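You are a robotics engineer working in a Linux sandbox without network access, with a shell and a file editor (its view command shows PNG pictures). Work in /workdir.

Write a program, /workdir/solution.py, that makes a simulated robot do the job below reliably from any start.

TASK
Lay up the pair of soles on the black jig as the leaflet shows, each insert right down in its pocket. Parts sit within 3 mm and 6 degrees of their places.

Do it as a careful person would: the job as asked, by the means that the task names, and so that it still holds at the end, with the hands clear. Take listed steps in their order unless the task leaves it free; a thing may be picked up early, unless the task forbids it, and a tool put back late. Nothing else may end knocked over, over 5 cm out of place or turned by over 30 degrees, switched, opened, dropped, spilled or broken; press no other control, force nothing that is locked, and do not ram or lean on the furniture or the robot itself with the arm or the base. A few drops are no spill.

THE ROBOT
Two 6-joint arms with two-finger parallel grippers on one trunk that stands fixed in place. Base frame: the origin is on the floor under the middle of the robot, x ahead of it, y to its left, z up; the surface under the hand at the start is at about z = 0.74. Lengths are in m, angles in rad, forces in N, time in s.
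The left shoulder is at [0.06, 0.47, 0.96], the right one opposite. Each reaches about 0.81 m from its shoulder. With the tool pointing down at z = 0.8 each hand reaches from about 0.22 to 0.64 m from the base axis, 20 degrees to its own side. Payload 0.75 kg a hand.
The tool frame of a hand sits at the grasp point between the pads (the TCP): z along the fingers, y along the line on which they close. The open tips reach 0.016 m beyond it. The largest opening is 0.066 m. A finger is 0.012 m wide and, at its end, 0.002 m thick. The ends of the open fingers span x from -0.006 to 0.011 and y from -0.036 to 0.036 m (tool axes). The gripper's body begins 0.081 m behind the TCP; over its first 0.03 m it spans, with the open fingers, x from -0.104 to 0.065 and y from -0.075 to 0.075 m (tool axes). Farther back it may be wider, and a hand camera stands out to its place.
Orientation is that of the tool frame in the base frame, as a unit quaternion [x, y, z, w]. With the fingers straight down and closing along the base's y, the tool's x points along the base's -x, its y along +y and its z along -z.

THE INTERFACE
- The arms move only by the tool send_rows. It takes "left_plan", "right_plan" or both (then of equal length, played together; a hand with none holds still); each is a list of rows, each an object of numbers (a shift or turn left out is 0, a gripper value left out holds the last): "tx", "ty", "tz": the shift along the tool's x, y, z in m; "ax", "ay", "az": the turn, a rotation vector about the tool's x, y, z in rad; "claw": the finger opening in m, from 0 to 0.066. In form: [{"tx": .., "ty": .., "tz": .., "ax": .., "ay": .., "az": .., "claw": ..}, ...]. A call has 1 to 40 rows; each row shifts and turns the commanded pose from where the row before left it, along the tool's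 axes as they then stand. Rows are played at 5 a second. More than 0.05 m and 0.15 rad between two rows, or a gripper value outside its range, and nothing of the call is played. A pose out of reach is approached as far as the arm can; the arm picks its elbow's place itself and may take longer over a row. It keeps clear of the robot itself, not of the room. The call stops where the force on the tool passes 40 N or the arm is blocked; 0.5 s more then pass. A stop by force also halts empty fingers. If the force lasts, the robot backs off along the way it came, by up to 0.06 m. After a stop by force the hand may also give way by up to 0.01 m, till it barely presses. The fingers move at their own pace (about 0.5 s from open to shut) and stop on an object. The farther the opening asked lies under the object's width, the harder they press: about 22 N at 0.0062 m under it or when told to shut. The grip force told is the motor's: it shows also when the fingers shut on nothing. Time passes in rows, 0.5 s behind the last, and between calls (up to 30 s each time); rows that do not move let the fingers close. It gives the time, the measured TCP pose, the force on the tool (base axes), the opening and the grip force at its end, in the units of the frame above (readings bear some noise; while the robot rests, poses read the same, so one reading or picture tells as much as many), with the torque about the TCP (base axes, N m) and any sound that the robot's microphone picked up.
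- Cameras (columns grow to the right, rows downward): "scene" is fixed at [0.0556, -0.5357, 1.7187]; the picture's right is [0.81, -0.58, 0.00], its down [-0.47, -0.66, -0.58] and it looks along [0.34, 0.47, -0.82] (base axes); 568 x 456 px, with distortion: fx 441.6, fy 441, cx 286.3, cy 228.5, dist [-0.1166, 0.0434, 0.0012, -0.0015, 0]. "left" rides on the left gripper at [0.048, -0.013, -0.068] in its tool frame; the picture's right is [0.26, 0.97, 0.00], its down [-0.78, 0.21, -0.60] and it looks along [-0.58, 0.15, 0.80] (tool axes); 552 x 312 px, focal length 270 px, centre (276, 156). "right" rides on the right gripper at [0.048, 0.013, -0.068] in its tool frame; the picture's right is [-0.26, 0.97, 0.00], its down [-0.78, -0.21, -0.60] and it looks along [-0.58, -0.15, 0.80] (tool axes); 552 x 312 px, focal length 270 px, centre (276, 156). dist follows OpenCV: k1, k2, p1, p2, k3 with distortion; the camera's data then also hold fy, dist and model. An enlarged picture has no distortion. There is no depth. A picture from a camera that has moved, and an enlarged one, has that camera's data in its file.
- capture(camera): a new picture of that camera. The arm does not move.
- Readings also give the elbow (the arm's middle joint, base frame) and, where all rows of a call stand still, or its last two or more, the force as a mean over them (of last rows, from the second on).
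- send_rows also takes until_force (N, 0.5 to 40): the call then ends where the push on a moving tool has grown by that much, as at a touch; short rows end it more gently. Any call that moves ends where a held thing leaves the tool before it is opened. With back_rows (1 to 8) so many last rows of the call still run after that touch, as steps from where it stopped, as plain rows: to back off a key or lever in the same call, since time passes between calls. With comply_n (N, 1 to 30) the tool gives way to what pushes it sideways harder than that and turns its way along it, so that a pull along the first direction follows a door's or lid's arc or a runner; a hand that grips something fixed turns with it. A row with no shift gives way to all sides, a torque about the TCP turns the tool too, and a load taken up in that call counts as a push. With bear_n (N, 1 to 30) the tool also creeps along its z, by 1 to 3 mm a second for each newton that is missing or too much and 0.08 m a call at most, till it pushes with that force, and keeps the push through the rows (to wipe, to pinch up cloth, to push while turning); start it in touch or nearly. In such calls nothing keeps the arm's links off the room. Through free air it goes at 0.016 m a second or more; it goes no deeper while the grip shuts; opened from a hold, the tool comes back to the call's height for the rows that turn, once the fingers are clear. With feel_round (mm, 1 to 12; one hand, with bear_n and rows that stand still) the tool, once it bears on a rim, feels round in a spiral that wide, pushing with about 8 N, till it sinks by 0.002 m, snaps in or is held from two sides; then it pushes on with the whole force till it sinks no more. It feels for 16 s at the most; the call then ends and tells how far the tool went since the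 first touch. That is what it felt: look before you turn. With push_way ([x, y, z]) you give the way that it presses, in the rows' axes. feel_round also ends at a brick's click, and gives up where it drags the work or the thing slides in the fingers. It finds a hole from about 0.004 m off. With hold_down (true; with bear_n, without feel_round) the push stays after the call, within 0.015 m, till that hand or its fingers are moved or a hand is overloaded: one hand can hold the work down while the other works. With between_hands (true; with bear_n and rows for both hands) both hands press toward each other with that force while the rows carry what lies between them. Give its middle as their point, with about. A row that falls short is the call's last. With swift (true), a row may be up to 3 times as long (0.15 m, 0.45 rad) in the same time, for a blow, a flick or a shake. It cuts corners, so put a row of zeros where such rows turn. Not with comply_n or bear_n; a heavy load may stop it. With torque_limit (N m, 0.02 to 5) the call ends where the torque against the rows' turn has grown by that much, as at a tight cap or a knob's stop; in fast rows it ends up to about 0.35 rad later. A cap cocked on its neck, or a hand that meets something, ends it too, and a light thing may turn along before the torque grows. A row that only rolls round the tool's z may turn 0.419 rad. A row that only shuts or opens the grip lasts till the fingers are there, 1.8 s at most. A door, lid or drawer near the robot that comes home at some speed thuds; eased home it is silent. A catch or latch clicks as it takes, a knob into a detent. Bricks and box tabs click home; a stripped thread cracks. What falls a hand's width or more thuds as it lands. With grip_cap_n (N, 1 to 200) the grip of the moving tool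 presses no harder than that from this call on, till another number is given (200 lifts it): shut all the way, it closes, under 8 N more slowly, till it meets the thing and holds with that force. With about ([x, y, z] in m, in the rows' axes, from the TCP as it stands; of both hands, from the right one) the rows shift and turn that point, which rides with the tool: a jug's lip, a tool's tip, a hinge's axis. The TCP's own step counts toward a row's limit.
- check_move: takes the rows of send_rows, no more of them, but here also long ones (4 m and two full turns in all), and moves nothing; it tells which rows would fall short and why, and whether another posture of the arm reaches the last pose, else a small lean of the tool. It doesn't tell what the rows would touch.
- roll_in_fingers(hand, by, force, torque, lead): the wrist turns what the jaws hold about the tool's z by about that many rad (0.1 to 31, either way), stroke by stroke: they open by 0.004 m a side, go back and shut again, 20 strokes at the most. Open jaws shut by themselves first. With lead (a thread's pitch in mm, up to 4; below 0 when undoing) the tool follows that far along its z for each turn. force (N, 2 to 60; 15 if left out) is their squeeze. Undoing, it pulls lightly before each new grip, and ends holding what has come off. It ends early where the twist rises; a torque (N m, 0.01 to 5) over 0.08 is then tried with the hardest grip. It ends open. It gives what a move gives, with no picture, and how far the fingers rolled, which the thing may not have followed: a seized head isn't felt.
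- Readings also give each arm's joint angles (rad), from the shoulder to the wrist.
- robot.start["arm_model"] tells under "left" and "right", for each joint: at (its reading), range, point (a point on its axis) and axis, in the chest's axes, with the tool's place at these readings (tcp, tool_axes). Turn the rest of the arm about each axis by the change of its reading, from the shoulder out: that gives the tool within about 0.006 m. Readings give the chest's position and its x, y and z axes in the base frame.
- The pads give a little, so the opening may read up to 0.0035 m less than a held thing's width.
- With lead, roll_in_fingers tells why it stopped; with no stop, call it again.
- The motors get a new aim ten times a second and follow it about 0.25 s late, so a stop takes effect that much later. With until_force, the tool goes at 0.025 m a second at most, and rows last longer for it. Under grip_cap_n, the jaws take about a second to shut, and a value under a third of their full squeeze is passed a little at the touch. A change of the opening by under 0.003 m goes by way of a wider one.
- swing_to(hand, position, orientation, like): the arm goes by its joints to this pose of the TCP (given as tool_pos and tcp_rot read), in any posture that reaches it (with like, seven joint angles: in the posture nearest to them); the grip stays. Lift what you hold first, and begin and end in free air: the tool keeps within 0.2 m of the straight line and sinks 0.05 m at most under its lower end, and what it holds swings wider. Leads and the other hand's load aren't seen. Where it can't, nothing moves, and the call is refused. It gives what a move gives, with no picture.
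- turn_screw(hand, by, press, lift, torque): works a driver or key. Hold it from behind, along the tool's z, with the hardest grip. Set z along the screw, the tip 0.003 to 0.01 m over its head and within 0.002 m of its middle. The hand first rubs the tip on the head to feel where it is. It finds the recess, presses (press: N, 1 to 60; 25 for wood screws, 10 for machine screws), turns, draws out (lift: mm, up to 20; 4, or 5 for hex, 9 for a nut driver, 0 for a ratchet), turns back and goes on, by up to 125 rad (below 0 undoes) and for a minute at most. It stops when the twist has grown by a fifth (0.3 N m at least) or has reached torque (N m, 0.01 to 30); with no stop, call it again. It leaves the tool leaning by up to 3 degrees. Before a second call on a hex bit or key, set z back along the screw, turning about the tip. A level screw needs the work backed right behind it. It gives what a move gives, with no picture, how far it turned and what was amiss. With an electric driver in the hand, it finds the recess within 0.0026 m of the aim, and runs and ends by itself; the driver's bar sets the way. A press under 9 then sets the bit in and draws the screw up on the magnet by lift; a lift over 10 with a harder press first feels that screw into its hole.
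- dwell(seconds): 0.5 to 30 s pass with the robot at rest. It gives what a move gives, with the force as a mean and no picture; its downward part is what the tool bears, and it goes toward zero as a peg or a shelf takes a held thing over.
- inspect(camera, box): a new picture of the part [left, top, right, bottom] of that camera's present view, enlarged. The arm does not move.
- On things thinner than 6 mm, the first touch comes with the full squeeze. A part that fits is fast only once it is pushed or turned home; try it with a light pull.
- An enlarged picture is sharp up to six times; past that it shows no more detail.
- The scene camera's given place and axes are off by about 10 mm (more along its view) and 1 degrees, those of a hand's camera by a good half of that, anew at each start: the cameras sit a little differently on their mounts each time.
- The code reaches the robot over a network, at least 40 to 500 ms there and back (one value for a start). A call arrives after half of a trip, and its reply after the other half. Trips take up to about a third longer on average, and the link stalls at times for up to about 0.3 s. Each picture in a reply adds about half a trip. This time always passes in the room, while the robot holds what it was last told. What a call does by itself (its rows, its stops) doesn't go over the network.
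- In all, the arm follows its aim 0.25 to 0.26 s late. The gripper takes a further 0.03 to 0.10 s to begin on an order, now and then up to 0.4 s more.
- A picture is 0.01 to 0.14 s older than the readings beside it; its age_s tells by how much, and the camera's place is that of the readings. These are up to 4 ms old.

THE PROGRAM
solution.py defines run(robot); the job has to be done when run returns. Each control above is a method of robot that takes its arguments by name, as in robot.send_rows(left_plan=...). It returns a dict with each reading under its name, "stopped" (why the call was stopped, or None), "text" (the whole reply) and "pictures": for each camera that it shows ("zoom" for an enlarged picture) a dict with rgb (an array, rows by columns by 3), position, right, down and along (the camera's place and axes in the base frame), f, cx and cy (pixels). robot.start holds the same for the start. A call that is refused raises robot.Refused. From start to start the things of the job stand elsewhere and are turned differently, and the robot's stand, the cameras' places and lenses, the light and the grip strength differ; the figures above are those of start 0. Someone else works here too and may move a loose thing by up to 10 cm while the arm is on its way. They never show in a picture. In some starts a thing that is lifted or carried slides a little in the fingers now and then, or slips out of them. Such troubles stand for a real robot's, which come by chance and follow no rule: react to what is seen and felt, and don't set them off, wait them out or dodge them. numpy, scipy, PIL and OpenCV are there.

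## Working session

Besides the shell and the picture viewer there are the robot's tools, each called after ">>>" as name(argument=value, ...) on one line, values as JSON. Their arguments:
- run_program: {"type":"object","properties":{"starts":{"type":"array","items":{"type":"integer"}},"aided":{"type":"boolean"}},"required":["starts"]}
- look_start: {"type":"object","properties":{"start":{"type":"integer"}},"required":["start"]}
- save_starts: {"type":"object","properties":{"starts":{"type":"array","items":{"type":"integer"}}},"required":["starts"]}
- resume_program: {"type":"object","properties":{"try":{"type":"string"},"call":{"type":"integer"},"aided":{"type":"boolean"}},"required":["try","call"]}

Start 0 reads:
time_s: 0.0
left_tool_pos: [0.321, 0.1473, 1.0083]
left_tcp_rot: [0.002, 1.0, 0.007, -0.005]
left_ft_force: [-0.8, -0.3, -0.4]
left_torque: [-0.02, 0.02, -0.03]
left_width: 0.0658
left_grip_force: 0.1
left_joint angles: [0.89, 0.208, 0.0, 1.473, 0.0, 1.478, 0.887]
left_elbow: [0.1372, 0.3749, 1.2418]
right_tool_pos: [0.3265, -0.133, 0.9971]
right_tcp_rot: [-0.003, 1.0, -0.006, -0.004]
right_ft_force: [-0.2, -0.2, -1.4]
right_torque: [0.04, -0.04, 0.05]
right_width: 0.0659
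right_grip_force: 0.1
right_joint angles: [0.902, 0.262, 0.0, 1.435, 0.0, 1.461, 0.895]
right_elbow: [0.1434, -0.3635, 1.2351]
chest position: [0.0, -0.0001, 0.9598]
chest axes: [[1.0, -0.0002, 0.0], [0.0002, 1.0, 0.0], [0.0, 0.0, 1.0]]
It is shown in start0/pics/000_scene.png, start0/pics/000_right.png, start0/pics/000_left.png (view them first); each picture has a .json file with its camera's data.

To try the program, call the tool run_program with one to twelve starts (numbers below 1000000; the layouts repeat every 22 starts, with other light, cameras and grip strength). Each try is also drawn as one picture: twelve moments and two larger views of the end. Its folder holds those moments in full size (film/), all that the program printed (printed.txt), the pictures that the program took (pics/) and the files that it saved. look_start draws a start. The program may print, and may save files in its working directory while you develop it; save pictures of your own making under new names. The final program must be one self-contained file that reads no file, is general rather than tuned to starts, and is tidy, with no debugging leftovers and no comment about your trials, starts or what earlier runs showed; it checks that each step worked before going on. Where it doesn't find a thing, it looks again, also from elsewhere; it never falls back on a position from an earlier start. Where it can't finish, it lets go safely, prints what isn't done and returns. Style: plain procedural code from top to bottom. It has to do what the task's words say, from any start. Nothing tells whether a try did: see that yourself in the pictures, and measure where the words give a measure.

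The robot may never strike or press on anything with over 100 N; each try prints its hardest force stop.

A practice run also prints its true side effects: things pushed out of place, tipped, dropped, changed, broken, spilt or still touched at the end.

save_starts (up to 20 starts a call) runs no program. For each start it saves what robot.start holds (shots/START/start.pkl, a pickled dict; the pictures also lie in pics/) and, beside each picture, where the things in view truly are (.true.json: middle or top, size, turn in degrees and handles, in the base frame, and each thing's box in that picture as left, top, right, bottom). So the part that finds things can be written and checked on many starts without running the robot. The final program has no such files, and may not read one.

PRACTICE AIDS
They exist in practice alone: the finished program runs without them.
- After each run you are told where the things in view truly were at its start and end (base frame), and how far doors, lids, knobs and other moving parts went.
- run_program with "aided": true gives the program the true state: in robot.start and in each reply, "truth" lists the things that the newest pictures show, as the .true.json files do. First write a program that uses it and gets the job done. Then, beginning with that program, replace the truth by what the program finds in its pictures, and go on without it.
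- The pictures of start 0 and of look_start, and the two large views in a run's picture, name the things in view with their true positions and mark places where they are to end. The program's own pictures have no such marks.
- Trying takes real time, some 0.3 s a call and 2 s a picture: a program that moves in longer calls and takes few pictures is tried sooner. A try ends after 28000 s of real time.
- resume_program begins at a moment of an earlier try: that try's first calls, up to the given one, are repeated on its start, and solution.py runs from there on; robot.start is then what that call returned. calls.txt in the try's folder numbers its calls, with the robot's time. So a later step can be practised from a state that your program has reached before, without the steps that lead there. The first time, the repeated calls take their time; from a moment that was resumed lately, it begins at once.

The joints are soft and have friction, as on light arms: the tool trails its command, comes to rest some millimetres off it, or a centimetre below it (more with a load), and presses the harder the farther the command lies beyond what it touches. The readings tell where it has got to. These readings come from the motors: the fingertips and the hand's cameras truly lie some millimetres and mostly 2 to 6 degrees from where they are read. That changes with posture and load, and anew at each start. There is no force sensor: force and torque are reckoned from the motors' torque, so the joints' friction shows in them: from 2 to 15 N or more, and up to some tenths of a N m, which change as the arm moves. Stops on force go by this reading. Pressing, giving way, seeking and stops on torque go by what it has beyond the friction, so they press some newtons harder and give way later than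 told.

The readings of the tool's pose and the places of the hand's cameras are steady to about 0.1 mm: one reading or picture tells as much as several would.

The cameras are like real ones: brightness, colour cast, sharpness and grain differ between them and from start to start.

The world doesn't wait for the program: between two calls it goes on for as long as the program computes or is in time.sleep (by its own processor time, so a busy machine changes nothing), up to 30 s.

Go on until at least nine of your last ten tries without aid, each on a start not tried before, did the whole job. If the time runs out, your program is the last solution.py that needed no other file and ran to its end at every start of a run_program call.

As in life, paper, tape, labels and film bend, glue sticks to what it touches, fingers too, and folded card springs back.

```bash
cd /workdir; ls -laR . | head -50; for f in start0/pics/*.json; do echo $f; cat $f; echo; done; nproc; free -g; python3 -c "import cv2, scipy, numpy; print(cv2.__version__, scipy.__version__, numpy.__version__)"
```

```text
.:
total 16
drwxr-xr-x  4 agent agent 4096 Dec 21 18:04 .
drwxr-xr-x 22 root  root  4096 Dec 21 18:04 ..
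drwxr-xr-x  2 agent agent 4096 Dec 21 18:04 pics
drwxr-xr-x  3 agent agent 4096 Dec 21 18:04 start0

./pics:
total 8
drwxr-xr-x 2 agent agent 4096 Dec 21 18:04 .
drwxr-xr-x 4 agent agent 4096 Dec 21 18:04 ..

./start0:
total 12
drwxr-xr-x 3 agent agent 4096 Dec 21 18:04 .
drwxr-xr-x 4 agent agent 4096 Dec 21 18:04 ..
drwxr-xr-x 2 agent agent 4096 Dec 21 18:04 pics

./start0/pics:
total 820
drwxr-xr-x 2 agent agent   4096 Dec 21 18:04 .
drwxr-xr-x 3 agent agent   4096 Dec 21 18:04 ..
-rw-r--r-- 1 agent agent    197 Jan  1  1970 000_left.json
-rw-r--r-- 1 agent agent 230453 Jan  1  1970 000_left.png
-rw-r--r-- 1 agent agent    196 Jan  1  1970 000_right.json
-rw-r--r-- 1 agent agent 226136 Jan  1  1970 000_right.png
-rw-r--r-- 1 agent agent    278 Jan  1  1970 000_scene.json
-rw-r--r-- 1 agent agent 353847 Jan  1  1970 000_scene.png
start0/pics/000_left.json
{"position": [0.2735, 0.135, 1.0764], "right": [-0.2532, 0.9672, 0.0165], "down": [0.7826, 0.1948, 0.5913], "along": [0.5687, 0.1626, -0.8062], "f": 270.5, "cx": 276.0, "cy": 156.0, "age_s": 0.084}
start0/pics/000_right.json
{"position": [0.2804, -0.1201, 1.0657], "right": [0.251, 0.9679, -0.0147], "down": [0.7824, -0.1939, 0.5918], "along": [0.57, -0.16, -0.8059], "f": 270.5, "cx": 276.0, "cy": 156.0, "age_s": 0.083}
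start0/pics/000_scene.json
{"position": [0.0556, -0.5357, 1.7187], "right": [0.8135, -0.5816, 0.0], "down": [-0.4749, -0.6644, -0.5771], "along": [0.3356, 0.4695, -0.8167], "f": 441.6, "cx": 286.3, "cy": 228.5, "fy": 441.0, "dist": [-0.1166, 0.0434, 0.0012, -0.0015, 0], "model": "radial", "age_s": 0.087}
2
               total        used        free      shared  buff/cache   available
Mem:               3           0           3           0           0           3
Swap:              0           0           0
4.12.0 1.16.1 2.3.5
```

View /workdir/start0/pics/000_scene.png

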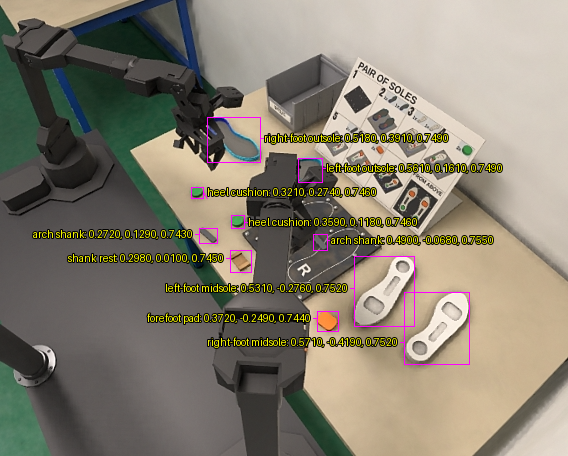

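View /workdir/start0/pics/000_right.png

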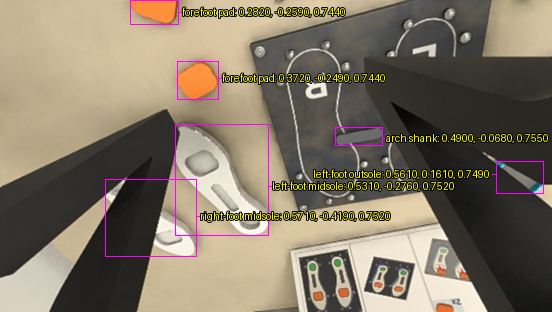

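View /workdir/start0/pics/000_left.png

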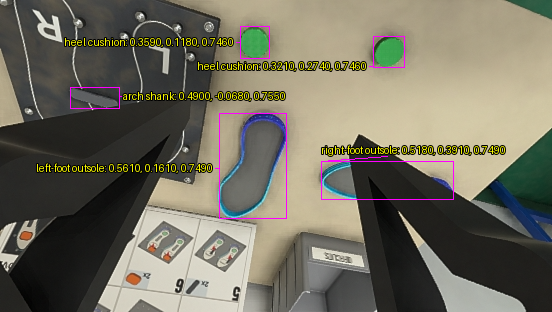

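>>> save_starts(starts=[0,1,2,3,4,5,6,7,8,9,10])

```text
shots/0: start.pkl, pics/000_scene.true.json, pics/000_right.true.json, pics/000_left.true.json
shots/1: start.pkl, pics/000_scene.true.json, pics/000_right.true.json, pics/000_left.true.json
shots/2: start.pkl, pics/000_scene.true.json, pics/000_right.true.json, pics/000_left.true.json
shots/3: start.pkl, pics/000_scene.true.json, pics/000_right.true.json, pics/000_left.true.json
shots/4: start.pkl, pics/000_scene.true.json, pics/000_right.true.json, pics/000_left.true.json
shots/5: start.pkl, pics/000_scene.true.json, pics/000_right.true.json, pics/000_left.true.json
shots/6: start.pkl, pics/000_scene.true.json, pics/000_right.true.json, pics/000_left.true.json
shots/7: start.pkl, pics/000_scene.true.json, pics/000_right.true.json, pics/000_left.true.json
shots/8: start.pkl, pics/000_scene.true.json, pics/000_right.true.json, pics/000_left.true.json
shots/9: start.pkl, pics/000_scene.true.json, pics/000_right.true.json, pics/000_left.true.json
shots/10: start.pkl, pics/000_scene.true.json, pics/000_right.true.json, pics/000_left.true.json
```

```bash
cd /workdir; cat > solution.py <<'EOF'
import numpy as np, cv2
def run(robot):
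    s = robot.start
    for k,v in s.items():
        if k!='pictures': print(k, v)
    print([m for m in dir(robot) if not m.startswith('_')])
    r = robot.inspect(camera='scene', box=[325,50,505,240])
    print(r['text'])
    print({k:(v.shape if hasattr(v,'shape') else v) for k,v in r['pictures']['zoom'].items()})
    r = robot.inspect(camera='scene', box=[335,55,425,145])
    r = robot.inspect(camera='scene', box=[400,80,490,170])
    r = robot.inspect(camera='scene', box=[325,105,415,195])
    r = robot.inspect(camera='scene', box=[380,145,470,235])
    r = robot.inspect(camera='right', box=[280,210,500,312])
    r = robot.inspect(camera='left', box=[60,190,280,312])
EOF
```

```text
(no output)
```

>>> run_program(starts=[0], aided=true)

```text
start 0: the program ran to its end; ended at 1 s after 7 calls; force stops 0; side effects: none; picture: runs/002_start0/film.png
truly, at the start (base frame, m): left-foot outsole middle [0.561, 0.161, 0.749], turned -1.0 degrees; left-foot midsole middle [0.531, -0.276, 0.752], turned -165.0 degrees; heel cushion middle [0.321, 0.274, 0.746], turned -67.0 degrees; arch shank middle [0.49, -0.068, 0.755], turned 89.0 degrees; forefoot pad middle [0.372, -0.249, 0.744], turned -166.0 degrees; right-foot outsole middle [0.518, 0.391, 0.749], turned -86.0 degrees; right-foot midsole middle [0.571, -0.419, 0.752], turned 7.0 degrees; heel cushion middle [0.359, 0.118, 0.746], turned 68.0 degrees; arch shank middle [0.272, 0.129, 0.743], turned 101.0 degrees; forefoot pad middle [0.282, -0.259, 0.744], turned -33.0 degrees; shank rest middle [0.298, 0.01, 0.745], turned -90.0 degrees
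truly, at the end (base frame, m): left-foot outsole middle [0.561, 0.161, 0.749], turned -1.0 degrees; left-foot midsole middle [0.531, -0.276, 0.752], turned -165.0 degrees; heel cushion middle [0.321, 0.274, 0.746], turned -67.0 degrees; arch shank middle [0.49, -0.068, 0.755], turned 89.0 degrees; forefoot pad middle [0.372, -0.249, 0.744], turned -166.0 degrees; right-foot outsole middle [0.518, 0.391, 0.749], turned -86.0 degrees; right-foot midsole middle [0.571, -0.419, 0.752], turned 7.0 degrees; heel cushion middle [0.359, 0.118, 0.746], turned 68.0 degrees; arch shank middle [0.272, 0.129, 0.743], turned 101.0 degrees; forefoot pad middle [0.282, -0.259, 0.744], turned -33.0 degrees; shank rest middle [0.298, 0.01, 0.745], turned -90.0 degrees
: 0, 'foot_top_z': [0.74, 0.759]}, {'name': 'right-foot midsole', 'centre': [0.571, -0.419, 0.752], 'size': [0.221, 0.074, 0.023], 'yaw': 7.0, 'tilt': 0, 'foot_top_z': [0.74, 0.763]}, {'name': 'heel cushion', 'centre': [0.359, 0.118, 0.746], 'size': [0.034, 0.034, 0.012], 'yaw': 68.0, 'tilt': 0, 'foot_top_z': [0.74, 0.752]}, {'name': 'arch shank', 'centre': [0.272, 0.129, 0.743], 'size': [0.06, 0.016, 0.006], 'yaw': 101.0, 'tilt': 0, 'foot_top_z': [0.74, 0.746]}, {'name': 'forefoot pad', 'centre': [0.282, -0.259, 0.744], 'size': [0.036, 0.046, 0.009], 'yaw': -33.0, 'tilt': 0, 'foot_top_z': [0.74, 0.749]}, {'name': 'shank rest', 'centre': [0.298, 0.01, 0.745], 'size': [0.052, 0.032, 0.01], 'yaw': -90.0, 'tilt': 0, 'foot_top_z': [0.74, 0.75]}]
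arm_model {'left': {'at': [0.89064, 0.20822, 0.0, 1.47341, -0.00017, 1.47777, 0.88663], 'range': [[-3.05433, 3.05433], [-1.81514, 1.22173], [0.0, 0.0], [0.03491, 3.10669], [-3.05433, 3.05433], [-1.8326, 2.19911], [-3.05433, 3.05433]], 'point': [[0.06, 0.47, -0.048], [0.06, 0.47, 0.0], [0.06, 0.47, 0.0], [0.1357, 0.3765, 0.2812], [0.2607, 0.222, 0.2591], [0.3232, 0.1447, 0.248], [0.322, 0.1461, 0.1433]], 'axis': [[0.0, 0.0, -1.0], [0.7774, 0.629, 0.0], [0.0, 0.0, 0.0], [0.7774, 0.629, 0.0], [-0.6251, 0.7727, 0.1106], [0.7775, 0.6289, 0.0002], [0.011, -0.014, 0.9998]], 'slides': [False, False, False, False, False, False, False], 'tcp': [0.3211, 0.1475, 0.0483], 'tool_axes': [[-0.9999, 0.0032, 0.0103], [0.0033, 0.9999, 0.0139], [-0.0102, 0.014, -0.9999]]}, 'right': {'at': [0.90181, 0.26232, 0.0, 1.43396, -0.00017, 1.46154, 0.89623], 'range': [[-3.05433, 3.05433], [-1.81514, 1.22173], [0.0, 0.0], [0.03491, 3.10669], [-3.05433, 3.05433], [-1.8326, 2.19911], [-3.05433, 3.05433]], 'point': [[0.06, -0.47, -0.0481], [0.06, -0.47, 0.0], [0.06, -0.47, 0.0], [0.1439, -0.3639, 0.2743], [0.267, -0.2082, 0.2493], [0.3285, -0.1304, 0.2368], [0.3275, -0.1317, 0.1321]], 'axis': [[0.0, 0.0, 1.0], [-0.7844, 0.6202, 0.0], [0.0, 0.0, 0.0], [-0.7844, 0.6202, 0.0], [0.6154, 0.7783, -0.125], [-0.7844, 0.6202, -0.0002], [-0.0098, -0.0128, -0.9999]], 'slides': [False, False, False, False, False, False, False], 'tcp': [0.3266, -0.1329, 0.0371], 'tool_axes': [[-0.9999, -0.0048, 0.0091], [-0.0049, 0.9999, -0.0127], [-0.009, -0.0128, -0.9999]]}}
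['Refused', 'start']
2.27 times; it has an f, cx and cy of its own
{'position': (3,), 'right': (3,), 'down': (3,), 'along': (3,), 'f': 1003.5, 'cx': -21.0, 'cy': 426.4, 'age_s': 0.096, 'rgb': (453, 568, 3)}
```

```bash
cd /workdir; ls -R runs/002_start0; cat runs/002_start0/printed.txt | cut -c1-2500; cat shots/0/pics/000_scene.true.json
```

```text
runs/002_start0:
calls.txt
film
film.png
pics
printed.txt
solution.py

runs/002_start0/film:
00_0s.png
01_0s.png
02_0s.png
03_0s.png
04_0s.png
05_0s.png
06_1s.png
07_1s.png
08_1s.png
09_1s.png
10_1s.png
11_1s.png

runs/002_start0/pics:
000_left.json
000_left.png
000_right.json
000_right.png
000_scene.json
000_scene.png
001_zoom.json
001_zoom.png
002_zoom.json
002_zoom.png
003_zoom.json
003_zoom.png
004_zoom.json
004_zoom.png
005_zoom.json
005_zoom.png
006_zoom.json
006_zoom.png
007_zoom.json
007_zoom.png
stopped None
text time_s: 0.0
left_tool_pos: [0.321, 0.1473, 1.0083]
left_tcp_rot: [0.002, 1.0, 0.007, -0.005]
left_ft_force: [-0.8, -0.3, -0.4]
left_torque: [-0.02, 0.02, -0.03]
left_width: 0.0658
left_grip_force: 0.1
left_joint angles: [0.89, 0.208, 0.0, 1.473, 0.0, 1.478, 0.887]
left_elbow: [0.1372, 0.3749, 1.2418]
right_tool_pos: [0.3265, -0.133, 0.9971]
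right_tcp_rot: [-0.003, 1.0, -0.006, -0.004]
right_ft_force: [-0.2, -0.2, -1.4]
right_torque: [0.04, -0.04, 0.05]
right_width: 0.0659
right_grip_force: 0.1
right_joint angles: [0.902, 0.262, 0.0, 1.435, 0.0, 1.461, 0.895]
right_elbow: [0.1434, -0.3635, 1.2351]
chest position: [0.0, -0.0001, 0.9598]
chest axes: [[1.0, -0.0002, 0.0], [0.0002, 1.0, 0.0], [0.0, 0.0, 1.0]]
time_s 0.0
left_tool_pos [0.321, 0.1473, 1.0083]
left_tcp_rot [0.002, 1.0, 0.007, -0.005]
left_ft_force [-0.8, -0.3, -0.4]
left_torque [-0.02, 0.02, -0.03]
left_width 0.0658
left_grip_force 0.1
left_joint angles [0.89, 0.208, 0.0, 1.473, 0.0, 1.478, 0.887]
left_elbow [0.1372, 0.3749, 1.2418]
right_tool_pos [0.3265, -0.133, 0.9971]
right_tcp_rot [-0.003, 1.0, -0.006, -0.004]
right_ft_force [-0.2, -0.2, -1.4]
right_torque [0.04, -0.04, 0.05]
right_width 0.0659
right_grip_force 0.1
right_joint angles [0.902, 0.262, 0.0, 1.435, 0.0, 1.461, 0.895]
right_elbow [0.1434, -0.3635, 1.2351]
chest position [0.0, -0.0001, 0.9598]
chest axes [[1.0, -0.0002, 0.0], [0.0002, 1.0, 0.0], [0.0, 0.0, 1.0]]
truth [{'name': 'left-foot outsole', 'centre': [0.561, 0.161, 0.749], 'size': [0.228, 0.081, 0.019], 'yaw': -1.0, 'tilt': 0, 'foot_top_z': [0.74, 0.759]}, {'name': 'left-foot midsole', 'centre': [0.531, -0.276, 0.752], 'size': [0.221, 0.074, 0.023], 'yaw': -165.0, 'tilt': 0, 'foot_top_z': [0.74, 0.763]}, {'name': 'heel cushion', 'centre': [0.321, 0.274, 0.746], 'size': [0.034, 0.034, 0.012], 'yaw': -67.0, 'tilt': 0, 'foot_top_z': [0.74, 0.752]}, {'name': 'arch shank', 'centre': [0.49, -0.068, 0.755], 'size': [0.06, 0.016, 0.006], 'yaw': 89.0, 'tilt': 0, 'foot_top_z': [0.752, 0.758]}, {'name': 'forefoot pad', 'centre': [0.372, -0.249, 0.744], 'size': [0.036, 0.046, 0.009], 'yaw': -166.0, 'tilt': 0, 'foot_top_z': [0.74, 0.749]},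 {'name': 'right-foot outsole', 'centre': [0.518, 0.391, 0.749], 'size': [0.228, 0.081, 0.019], 'yaw': -86.0, 'tilt': 0, 'foot_top_z': [0.74, 0.759]}, {'name': 'right-foot midsole', 'centre': [0.571, -0.419, 0.752], 'size': [0.221, 0.074, 0.023], 'yaw': 7.0, 'tilt': 0, 'foot_top_z': [0.74, 0.763]}, {'name': 'heel cushion', 'centre': [0.359, 0.118, 0.746], 'size': [0.034, 0.034, 0.012], 'yaw': 68.0, 'tilt': 0, 'foot_top_z': [0.74, 0.752]}, {'name': 'arch shank', 'centre': [0.272, 0.129, 0.743], 'size': [0.06, 0.016, 0.006], 'yaw': 101.0, 'tilt': 0, 'foot_top_z': [0.74, 0.746]}, {'name': 'forefoot pad', 'centre': [0.282, -0.259, 0.744], 'size': [0.036, 0.046, 0.009], 'yaw': -33.0, 'tilt': 0, 'foot_top_z': [0.74, 0.749]}, {'name': 'shank rest', 'centre': [0.298, 0.01, 0.745], 'size': [0.052, 0.032, 0.01], 'yaw': -90.0, 'tilt': 0, 'foot_top_z': [0.74, 0.75]}]
arm_model {'left': {'at': [0.89064, 0.20822, 0.0, 1.47341, -0.00017, 1.47777, 0.88663], 'range': [[-3.05433, 3.05433], [-1.81514, 1.22173], [0.0, 0.0], [0.03491, 3.10669], [-3.05433, 3.05433], [-1.8326, 2.19911], [-3.05433, 3.05433]], 'point': [[0.06, 0.47, -0.048], [0.06, 0.47, 0.0], [0.06, 0.47, 0.0], [0.1357, 0.3765, 0.2812], [0.2607, 0.222, 0.2591], [0.3232, 0.1447, 0.248], [0.322, 0.1461, 0.1433]], 'axis': [[0.0, 0.0, -1.0], [0.7774, 0.629, 0.0], [0.0, 0.0, 0.0], [0.7774, 0.629, 0.0], [-0.6251, 0.7727, 0.1106], [0.7775, 0.6289, 0.0002], [0.011, -0.014, 0.9998]], 'slides': [False, False, False, False, False, False, False], 'tcp': [0.3211, 0.1475, 0.0483], 'tool_axes': [[-0.9999, 0.0032, 0.0103], [0.0033, 0.9999, 0.0139], [-0.0102, 0.014, -0.9999]]}, 'right': {'at': [0.90181, 0.26232, 0.0, 1.43396, -0.00017, 1.46154, 0.89623], 'range': [[-3.05433, 3.05433], [-1.81514, 1.22173], [0.0, 0.0], [0.03491, 3.10669], [-3.05433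, 3.05433], [-1.8326, 2.19911], [-3.05433, 3.05433]], 'point': [[0.06, -0.47, -0.0481], [0.06, -0.47, 0.0], [0.06, -0.47, 0.0], [0.1439, -0.3639, 0.2743], [0.267, -0.2082, 0.2493], [0.3285, -0.1304, 0.2368], [0.3275, -0.1317, 0.1321]], 'axis': [[0.0, 0.0, 1.0], [-0.7844, 0.6202, 0.0], [0.0, 0.0, 0.0], [-0.7844, 0.6202, 0.0], [0.6154, 0.7783, -0.125], [-0.7844, 0.6202, -0.0002], [-0.0098, -0.0128, -0.9999]], 'slides': [False, False, False, False, False, False, False], 'tcp': [0.3266, -0.1329, 0.0371], 'tool_axes': [[-0.9999, -0.0048, 0.0091], [-0.0049, 0.9999, -0.0127], [-0.009, -0.0128, -0.9999]]}}
['Refused', 'start']
2.27 times; it has an f, cx and cy of its own
{'position': (3,), 'right': (3,), 'down': (3,), 'along': (3,), 'f': 1003.5, 'cx': -21.0, 'cy': 426.4, 'age_s': 0.096, 'rgb': (453, 568, 3)}
{"time_s": 0.0, "things": [{"name": "left-foot outsole", "centre": [0.561, 0.161, 0.749], "size": [0.228, 0.081, 0.019], "yaw": -1.0, "tilt": 0, "foot_top_z": [0.74, 0.759], "box": [298, 158, 322, 182]}, {"name": "left-foot midsole", "centre": [0.531, -0.276, 0.752], "size": [0.221, 0.074, 0.023], "yaw": -165.0, "tilt": 0, "foot_top_z": [0.74, 0.763], "box": [354, 256, 414, 326]}, {"name": "heel cushion", "centre": [0.321, 0.274, 0.746], "size": [0.034, 0.034, 0.012], "yaw": -67.0, "tilt": 0, "foot_top_z": [0.74, 0.752], "box": [191, 187, 203, 198]}, {"name": "arch shank", "centre": [0.49, -0.068, 0.755], "size": [0.06, 0.016, 0.006], "yaw": 89.0, "tilt": 0, "foot_top_z": [0.752, 0.758], "box": [313, 234, 327, 250]}, {"name": "forefoot pad", "centre": [0.372, -0.249, 0.744], "size": [0.036, 0.046, 0.009], "yaw": -166.0, "tilt": 0, "foot_top_z": [0.74, 0.749], "box": [317, 311, 338, 331]}, {"name": "right-foot outsole", "centre": [0.518, 0.391, 0.749], "size": [0.228, 0.081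, 0.019], "yaw": -86.0, "tilt": 0, "foot_top_z": [0.74, 0.759], "box": [207, 117, 260, 162]}, {"name": "right-foot midsole", "centre": [0.571, -0.419, 0.752], "size": [0.221, 0.074, 0.023], "yaw": 7.0, "tilt": 0, "foot_top_z": [0.74, 0.763], "box": [404, 292, 469, 364]}, {"name": "heel cushion", "centre": [0.359, 0.118, 0.746], "size": [0.034, 0.034, 0.012], "yaw": 68.0, "tilt": 0, "foot_top_z": [0.74, 0.752], "box": [231, 215, 244, 228]}, {"name": "arch shank", "centre": [0.272, 0.129, 0.743], "size": [0.06, 0.016, 0.006], "yaw": 101.0, "tilt": 0, "foot_top_z": [0.74, 0.746], "box": [199, 228, 217, 243]}, {"name": "forefoot pad", "centre": [0.282, -0.259, 0.744], "size": [0.036, 0.046, 0.009], "yaw": -33.0, "tilt": 0, "foot_top_z": [0.74, 0.749]}, {"name": "shank rest", "centre": [0.298, 0.01, 0.745], "size": [0.052, 0.032, 0.01], "yaw": -90.0, "tilt": 0, "foot_top_z": [0.74, 0.75], "box": [230, 250, 251, 272]}]}
```

View /workdir/runs/002_start0/pics/001_zoom.png

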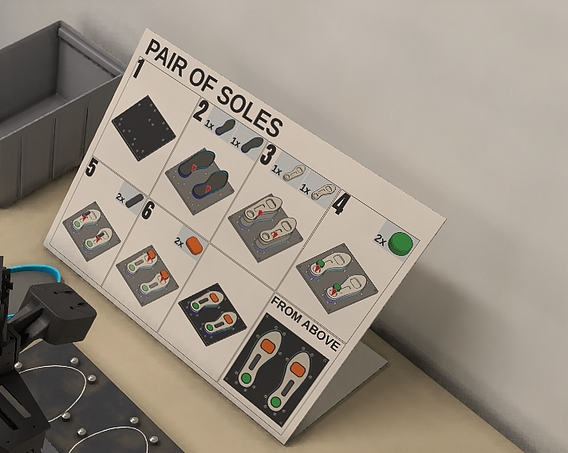

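```bash
cd /workdir; mkdir -p tmp; cat > mont.py <<'EOF'
import sys, cv2, numpy as np
def mont(ims, cols, scale=1.0):
    ims=[cv2.resize(i,None,fx=scale,fy=scale,interpolation=cv2.INTER_AREA if scale<1 else cv2.INTER_CUBIC) for i in ims]
    h=max(i.shape[0] for i in ims); w=max(i.shape[1] for i in ims)
    rows=(len(ims)+cols-1)//cols
    o=np.zeros((rows*h,cols*w,3),np.uint8)
    for k,i in enumerate(ims):
        if i.ndim==2: i=np.dstack([i]*3)
        o[k//cols*h:k//cols*h+i.shape[0],k%cols*w:k%cols*w+i.shape[1]]=i
    return o
if __name__=='__main__':
    out,cols,scale=sys.argv[1],int(sys.argv[2]),float(sys.argv[3])
    ims=[]
    for f in sys.argv[4:]:
        i=cv2.imread(f); cv2.putText(i,'/'.join(f.split('/')[-3::2])[-30:],(3,14),0,0.45,(0,0,255),1); ims.append(i)
    cv2.imwrite(out,mont(ims,cols,scale))
EOF
python3 mont.py tmp/a.png 2 1.2 runs/002_start0/pics/00[2-5]_zoom.png; python3 mont.py tmp/b.png 3 1 shots/[0-5]/pics/000_scene.png
```

```text
(no output)
```

View /workdir/tmp/a.png

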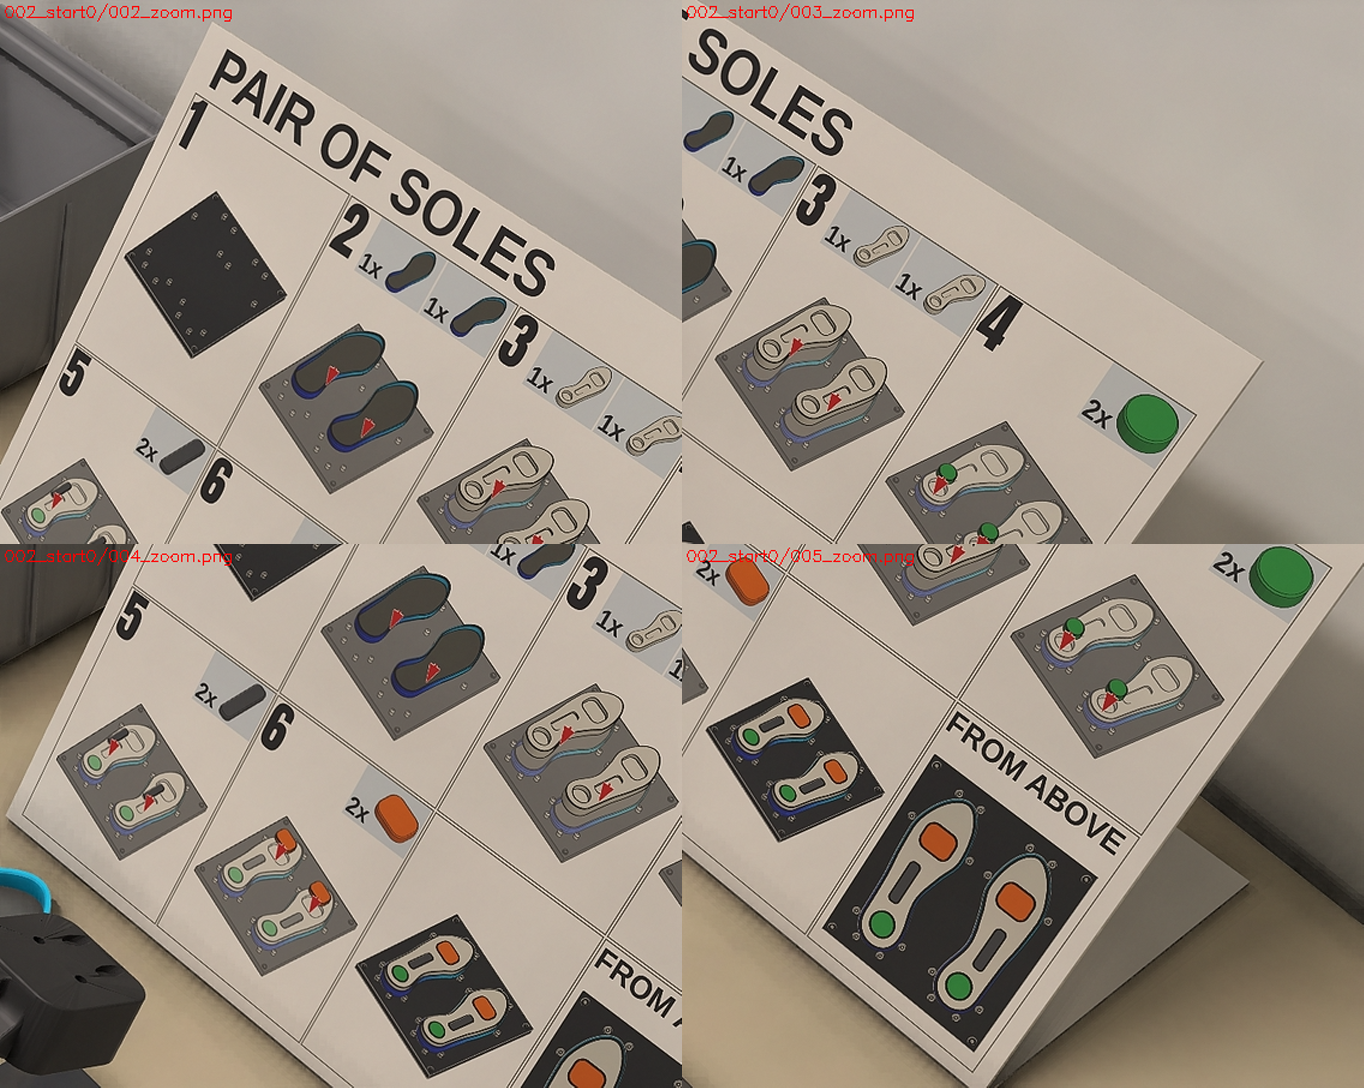

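View /workdir/tmp/b.png

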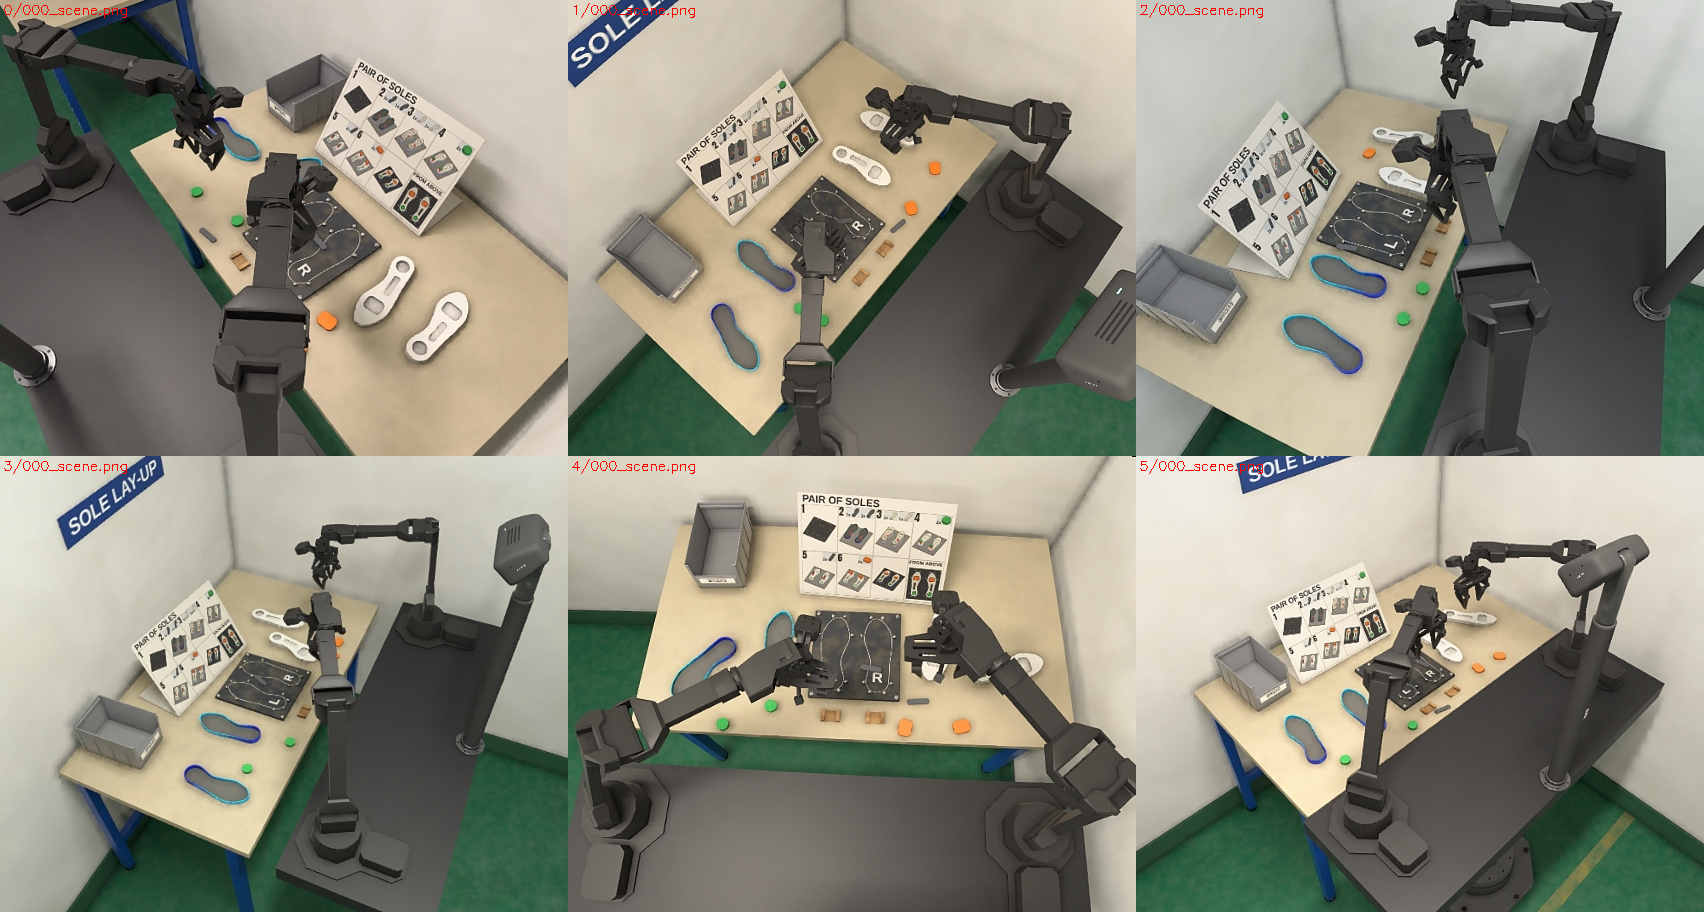

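```bash
cd /workdir; python3 - <<'EOF'
import json,pickle,glob
for s in range(11):
    d=pickle.load(open(f'shots/{s}/start.pkl','rb'))
    print('start',s,d['left_tool_pos'],d['right_tool_pos'],d['chest position'], 'scene',d['pictures']['scene']['position'], d['pictures']['scene']['f'], d['pictures']['left']['f'],d['pictures']['left']['rgb'].shape, d['pictures']['scene']['rgb'].shape)
    T={}
    for c in ['scene','left','right']:
        for t in json.load(open(f'shots/{s}/pics/000_{c}.true.json'))['things']:
            T[(t['name'],tuple(t['centre']))]=t
    for k in sorted(T): t=T[k]; print('   ',t['name'],t['centre'],t['yaw'],t['tilt'],t['size'] if s<2 else '')
print(d['pictures']['scene'].keys(), d['pictures']['left'].keys())
EOF
python3 mont.py tmp/b.png 3 1 shots/{6,7,8,9,10}/pics/000_scene.png
```

```text
start 0 [0.321, 0.1473, 1.0083] [0.3265, -0.133, 0.9971] [0.0, -0.0001, 0.9598] scene [ 0.0556 -0.5357  1.7187] 441.6 270.5 (312, 552, 3) (456, 568, 3)
    arch shank [0.272, 0.129, 0.743] 101.0 0 [0.06, 0.016, 0.006]
    arch shank [0.49, -0.068, 0.755] 89.0 0 [0.06, 0.016, 0.006]
    forefoot pad [0.282, -0.259, 0.744] -33.0 0 [0.036, 0.046, 0.009]
    forefoot pad [0.372, -0.249, 0.744] -166.0 0 [0.036, 0.046, 0.009]
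    heel cushion [0.321, 0.274, 0.746] -67.0 0 [0.034, 0.034, 0.012]
    heel cushion [0.359, 0.118, 0.746] 68.0 0 [0.034, 0.034, 0.012]
    left-foot midsole [0.531, -0.276, 0.752] -165.0 0 [0.221, 0.074, 0.023]
    left-foot outsole [0.561, 0.161, 0.749] -1.0 0 [0.228, 0.081, 0.019]
    right-foot midsole [0.571, -0.419, 0.752] 7.0 0 [0.221, 0.074, 0.023]
    right-foot outsole [0.518, 0.391, 0.749] -86.0 0 [0.228, 0.081, 0.019]
    shank rest [0.298, 0.01, 0.745] -90.0 0 [0.052, 0.032, 0.01]
start 1 [0.3414, 0.0869, 1.0384] [0.3977, -0.284, 1.0713] [0.0001, -0.0, 0.96] scene [0.0759 0.2956 2.2139] 495.0 270.5 (312, 552, 3) (456, 568, 3)
    arch shank [0.312, -0.195, 0.743] 81.0 0 [0.06, 0.016, 0.006]
    arch shank [0.454, -0.094, 0.755] 48.0 0 [0.06, 0.016, 0.006]
    forefoot pad [0.317, -0.27, 0.744] -128.0 0 [0.036, 0.046, 0.009]
    forefoot pad [0.343, -0.435, 0.744] 43.0 0 [0.036, 0.046, 0.009]
    heel cushion [0.299, 0.184, 0.746] 137.0 0 [0.034, 0.034, 0.012]
    heel cushion [0.377, 0.202, 0.746] 44.0 0 [0.034, 0.034, 0.012]
    left-foot midsole [0.534, -0.284, 0.752] -171.0 0 [0.221, 0.074, 0.023]
    left-foot outsole [0.55, 0.171, 0.749] 3.0 0 [0.228, 0.081, 0.019]
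    right-foot midsole [0.556, -0.455, 0.752] 5.0 0 [0.221, 0.074, 0.023]
    right-foot outsole [0.467, 0.391, 0.749] 162.0 0 [0.228, 0.081, 0.019]
    shank rest [0.298, -0.11, 0.745] -90.0 0 [0.052, 0.032, 0.01]
    shank rest [0.298, 0.01, 0.745] -90.0 0 [0.052, 0.032, 0.01]
start 2 [0.2798, 0.071, 1.0485] [0.3922, -0.2988, 1.0837] [0.0, 0.0, 0.9599] scene [0.1356 0.5833 1.6597] 394.7 270.5 (312, 552, 3) (456, 568, 3)
    arch shank [0.344, -0.246, 0.743] 0.0 0 
    arch shank [0.568, 0.07, 0.755] -170.0 0 
    forefoot pad [0.387, -0.436, 0.744] -152.0 0 
    forefoot pad [0.695, -0.318, 0.744] 173.0 0 
    heel cushion [0.326, 0.108, 0.746] -58.0 0 
    heel cushion [0.338, 0.205, 0.746] -39.0 0 
    left-foot midsole [0.512, -0.232, 0.752] -6.0 0 
    left-foot outsole [0.527, 0.147, 0.749] -1.0 0 
    right-foot midsole [0.618, -0.434, 0.752] -169.0 0 
    right-foot outsole [0.493, 0.335, 0.749] -10.0 0 
    shank rest [0.348, -0.11, 0.745] -90.0 0 
    shank rest [0.348, 0.01, 0.745] -90.0 0 
start 3 [0.2851, 0.0436, 1.0817] [0.428, -0.3829, 1.015] [0.0001, 0.0002, 0.9602] scene [-0.1182  1.1262  2.1641] 543.4 270.5 (312, 552, 3) (456, 568, 3)
    arch shank [0.344, -0.252, 0.749] -39.0 21 
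    arch shank [0.547, -0.057, 0.755] 154.0 0 
    forefoot pad [0.351, -0.287, 0.744] -16.0 0 
    forefoot pad [0.364, -0.371, 0.744] 172.0 0 
    heel cushion [0.338, 0.151, 0.746] 73.0 0 
    heel cushion [0.421, 0.301, 0.746] -29.0 0 
    left-foot midsole [0.512, -0.269, 0.752] 167.0 0 
    left-foot outsole [0.552, 0.177, 0.749] 2.0 0 
    right-foot midsole [0.637, -0.4, 0.752] -177.0 0 
    right-foot outsole [0.481, 0.395, 0.749] 176.0 0 
    shank rest [0.348, -0.11, 0.745] -90.0 0 
    shank rest [0.348, 0.01, 0.745] -90.0 0 
start 4 [0.3454, 0.0687, 0.984] [0.3553, -0.2198, 1.0607] [0.0001, 0.0002, 0.96] scene [ 0.0218 -0.0695  1.8727] 441.9 270.5 (312, 552, 3) (456, 568, 3)
    arch shank [0.4, -0.226, 0.743] -84.0 0 
    arch shank [0.486, -0.093, 0.755] 81.0 0 
    forefoot pad [0.323, -0.191, 0.744] -100.0 0 
    forefoot pad [0.333, -0.342, 0.744] 17.0 0 
    heel cushion [0.309, 0.297, 0.746] -125.0 0 
    heel cushion [0.366, 0.173, 0.746] -118.0 0 
    left-foot midsole [0.568, -0.281, 0.752] 170.0 0 
    left-foot outsole [0.543, 0.173, 0.749] 0.0 0 
    right-foot midsole [0.507, -0.477, 0.752] -78.0 0 
    right-foot outsole [0.47, 0.378, 0.749] 139.0 0 
    shank rest [0.348, -0.11, 0.745] -90.0 0 
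    shank rest [0.348, 0.01, 0.745] -90.0 0 
start 5 [0.2843, 0.0476, 1.0427] [0.3834, -0.2754, 1.0111] [0.0001, 0.0001, 0.9598] scene [-0.5715  0.9225  2.104 ] 543.4 270.5 (312, 552, 3) (456, 568, 3)
    arch shank [0.262, -0.024, 0.743] 76.0 0 
    arch shank [0.468, -0.126, 0.755] 14.0 0 
    forefoot pad [0.304, -0.376, 0.744] -43.0 0 
    forefoot pad [0.315, -0.266, 0.744] 83.0 0 
    heel cushion [0.278, 0.103, 0.746] -62.0 0 
    heel cushion [0.319, 0.353, 0.746] 3.0 0 
    left-foot midsole [0.492, -0.25, 0.752] -180.0 0 
    left-foot outsole [0.443, 0.18, 0.749] -4.0 0 
    right-foot midsole [0.537, -0.464, 0.752] -143.0 0 
    right-foot outsole [0.476, 0.395, 0.749] -11.0 0 
    shank rest [0.298, -0.11, 0.745] -90.0 0 
    shank rest [0.298, 0.01, 0.745] -90.0 0 
start 6 [0.2767, 0.0832, 1.0551] [0.4149, -0.2981, 1.037] [-0.0, 0.0001, 0.9601] scene [-0.1802  1.0016  2.0224] 543.4 270.5 (312, 552, 3) (456, 568, 3)
    arch shank [0.285, 0.07, 0.743] 166.0 0 
    arch shank [0.421, -0.005, 0.755] -94.0 0 
    forefoot pad [0.304, -0.349, 0.744] 99.0 0 
    forefoot pad [0.496, -0.386, 0.744] -110.0 0 
    heel cushion [0.314, 0.229, 0.746] -92.0 0 
    heel cushion [0.318, 0.154, 0.746] -176.0 0 
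    left-foot midsole [0.413, -0.216, 0.752] -1.0 0 
    left-foot outsole [0.468, 0.16, 0.749] 0.0 0 
    right-foot midsole [0.4, -0.418, 0.752] -94.0 0 
    right-foot outsole [0.539, 0.291, 0.749] 8.0 0 
    shank rest [0.298, -0.11, 0.745] -90.0 0 
    shank rest [0.298, 0.01, 0.745] -90.0 0 
start 7 [0.3508, 0.0343, 1.0262] [0.3789, -0.2674, 1.0288] [-0.0002, -0.0002, 0.96] scene [-0.1182  0.6915  1.8055] 543.4 270.5 (312, 552, 3) (456, 568, 3)
    arch shank [0.423, -0.326, 0.743] -143.0 0 
    arch shank [0.624, 0.025, 0.755] -85.0 0 
    forefoot pad [0.363, -0.421, 0.744] 95.0 0 
    forefoot pad [0.377, -0.224, 0.744] -105.0 0 
    heel cushion [0.351, 0.093, 0.746] -18.0 0 
    heel cushion [0.361, 0.234, 0.746] -128.0 0 
    left-foot midsole [0.541, -0.236, 0.752] -179.0 0 
    left-foot outsole [0.521, 0.161, 0.749] -8.0 0 
    right-foot midsole [0.549, -0.451, 0.752] -171.0 0 
    right-foot outsole [0.538, 0.291, 0.749] -171.0 0 
    shank rest [0.348, -0.11, 0.745] -90.0 0 
    shank rest [0.348, 0.01, 0.745] -90.0 0 
start 8 [0.3464, 0.0668, 1.0353] [0.3552, -0.2194, 1.0214] [0.0001, -0.0, 0.9598] scene [ 0.0844 -0.5449  1.6881] 445.7 270.5 (312, 552, 3) (456, 568, 3)
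    arch shank [0.315, 0.133, 0.743] 67.0 0 
    arch shank [0.541, 0.006, 0.755] 167.0 0 
    forefoot pad [0.305, -0.317, 0.744] 58.0 0 
    forefoot pad [0.638, -0.389, 0.744] -131.0 0 
    heel cushion [0.353, 0.114, 0.746] -48.0 0 
    heel cushion [0.353, 0.223, 0.746] 119.0 0 
    left-foot midsole [0.507, -0.234, 0.752] 169.0 0 
    left-foot outsole [0.551, 0.186, 0.749] 5.0 0 
    right-foot midsole [0.417, -0.44, 0.752] -78.0 0 
    right-foot outsole [0.506, 0.365, 0.749] -147.0 0 
    shank rest [0.348, 0.01, 0.745] -90.0 0 
start 9 [0.2806, 0.0673, 1.0633] [0.4399, -0.2776, 0.9908] [-0.0, -0.0001, 0.96] scene [-0.1484  0.9408  2.3156] 543.4 270.5 (312, 552, 3) (456, 568, 3)
    arch shank [0.332, -0.097, 0.752] 42.0 24 
    arch shank [0.485, -0.05, 0.755] 46.0 0 
    forefoot pad [0.363, -0.269, 0.744] -172.0 0 
    forefoot pad [0.376, -0.371, 0.744] -22.0 0 
    heel cushion [0.344, 0.083, 0.746] -21.0 0 
    heel cushion [0.424, 0.286, 0.746] -2.0 0 
    left-foot midsole [0.604, -0.24, 0.752] 169.0 0 
    left-foot outsole [0.529, 0.145, 0.749] 0.0 0 
    right-foot midsole [0.605, -0.428, 0.752] -137.0 0 
    right-foot outsole [0.56, 0.376, 0.749] 98.0 0 
    shank rest [0.343, -0.069, 0.745] -90.0 0 
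    shank rest [0.348, 0.01, 0.745] -90.0 0 
start 10 [0.3416, 0.0853, 1.0022] [0.4054, -0.2665, 0.9923] [-0.0, -0.0, 0.9601] scene [-0.1836 -0.5586  1.4666] 438.9 270.5 (312, 552, 3) (456, 568, 3)
    arch shank [0.332, -0.101, 0.754] -42.0 3 
    arch shank [0.454, 0.042, 0.755] -60.0 0 
    forefoot pad [0.299, -0.176, 0.744] 156.0 0 
    forefoot pad [0.36, -0.26, 0.744] 125.0 0 
    heel cushion [0.296, 0.12, 0.746] 107.0 0 
    heel cushion [0.381, 0.261, 0.746] 122.0 0 
    left-foot midsole [0.519, -0.235, 0.752] 0.0 0 
    left-foot outsole [0.484, 0.15, 0.749] -4.0 0 
    right-foot midsole [0.463, -0.399, 0.752] 18.0 0 
    right-foot outsole [0.412, 0.363, 0.749] 175.0 0 
    shank rest [0.298, 0.01, 0.745] -90.0 0 
    shank rest [0.301, -0.069, 0.745] -101.0 0 
dict_keys(['position', 'right', 'down', 'along', 'f', 'cx', 'cy', 'fy', 'dist', 'model', 'age_s', 'rgb']) dict_keys(['position', 'right', 'down', 'along', 'f', 'cx', 'cy', 'age_s', 'rgb'])
```

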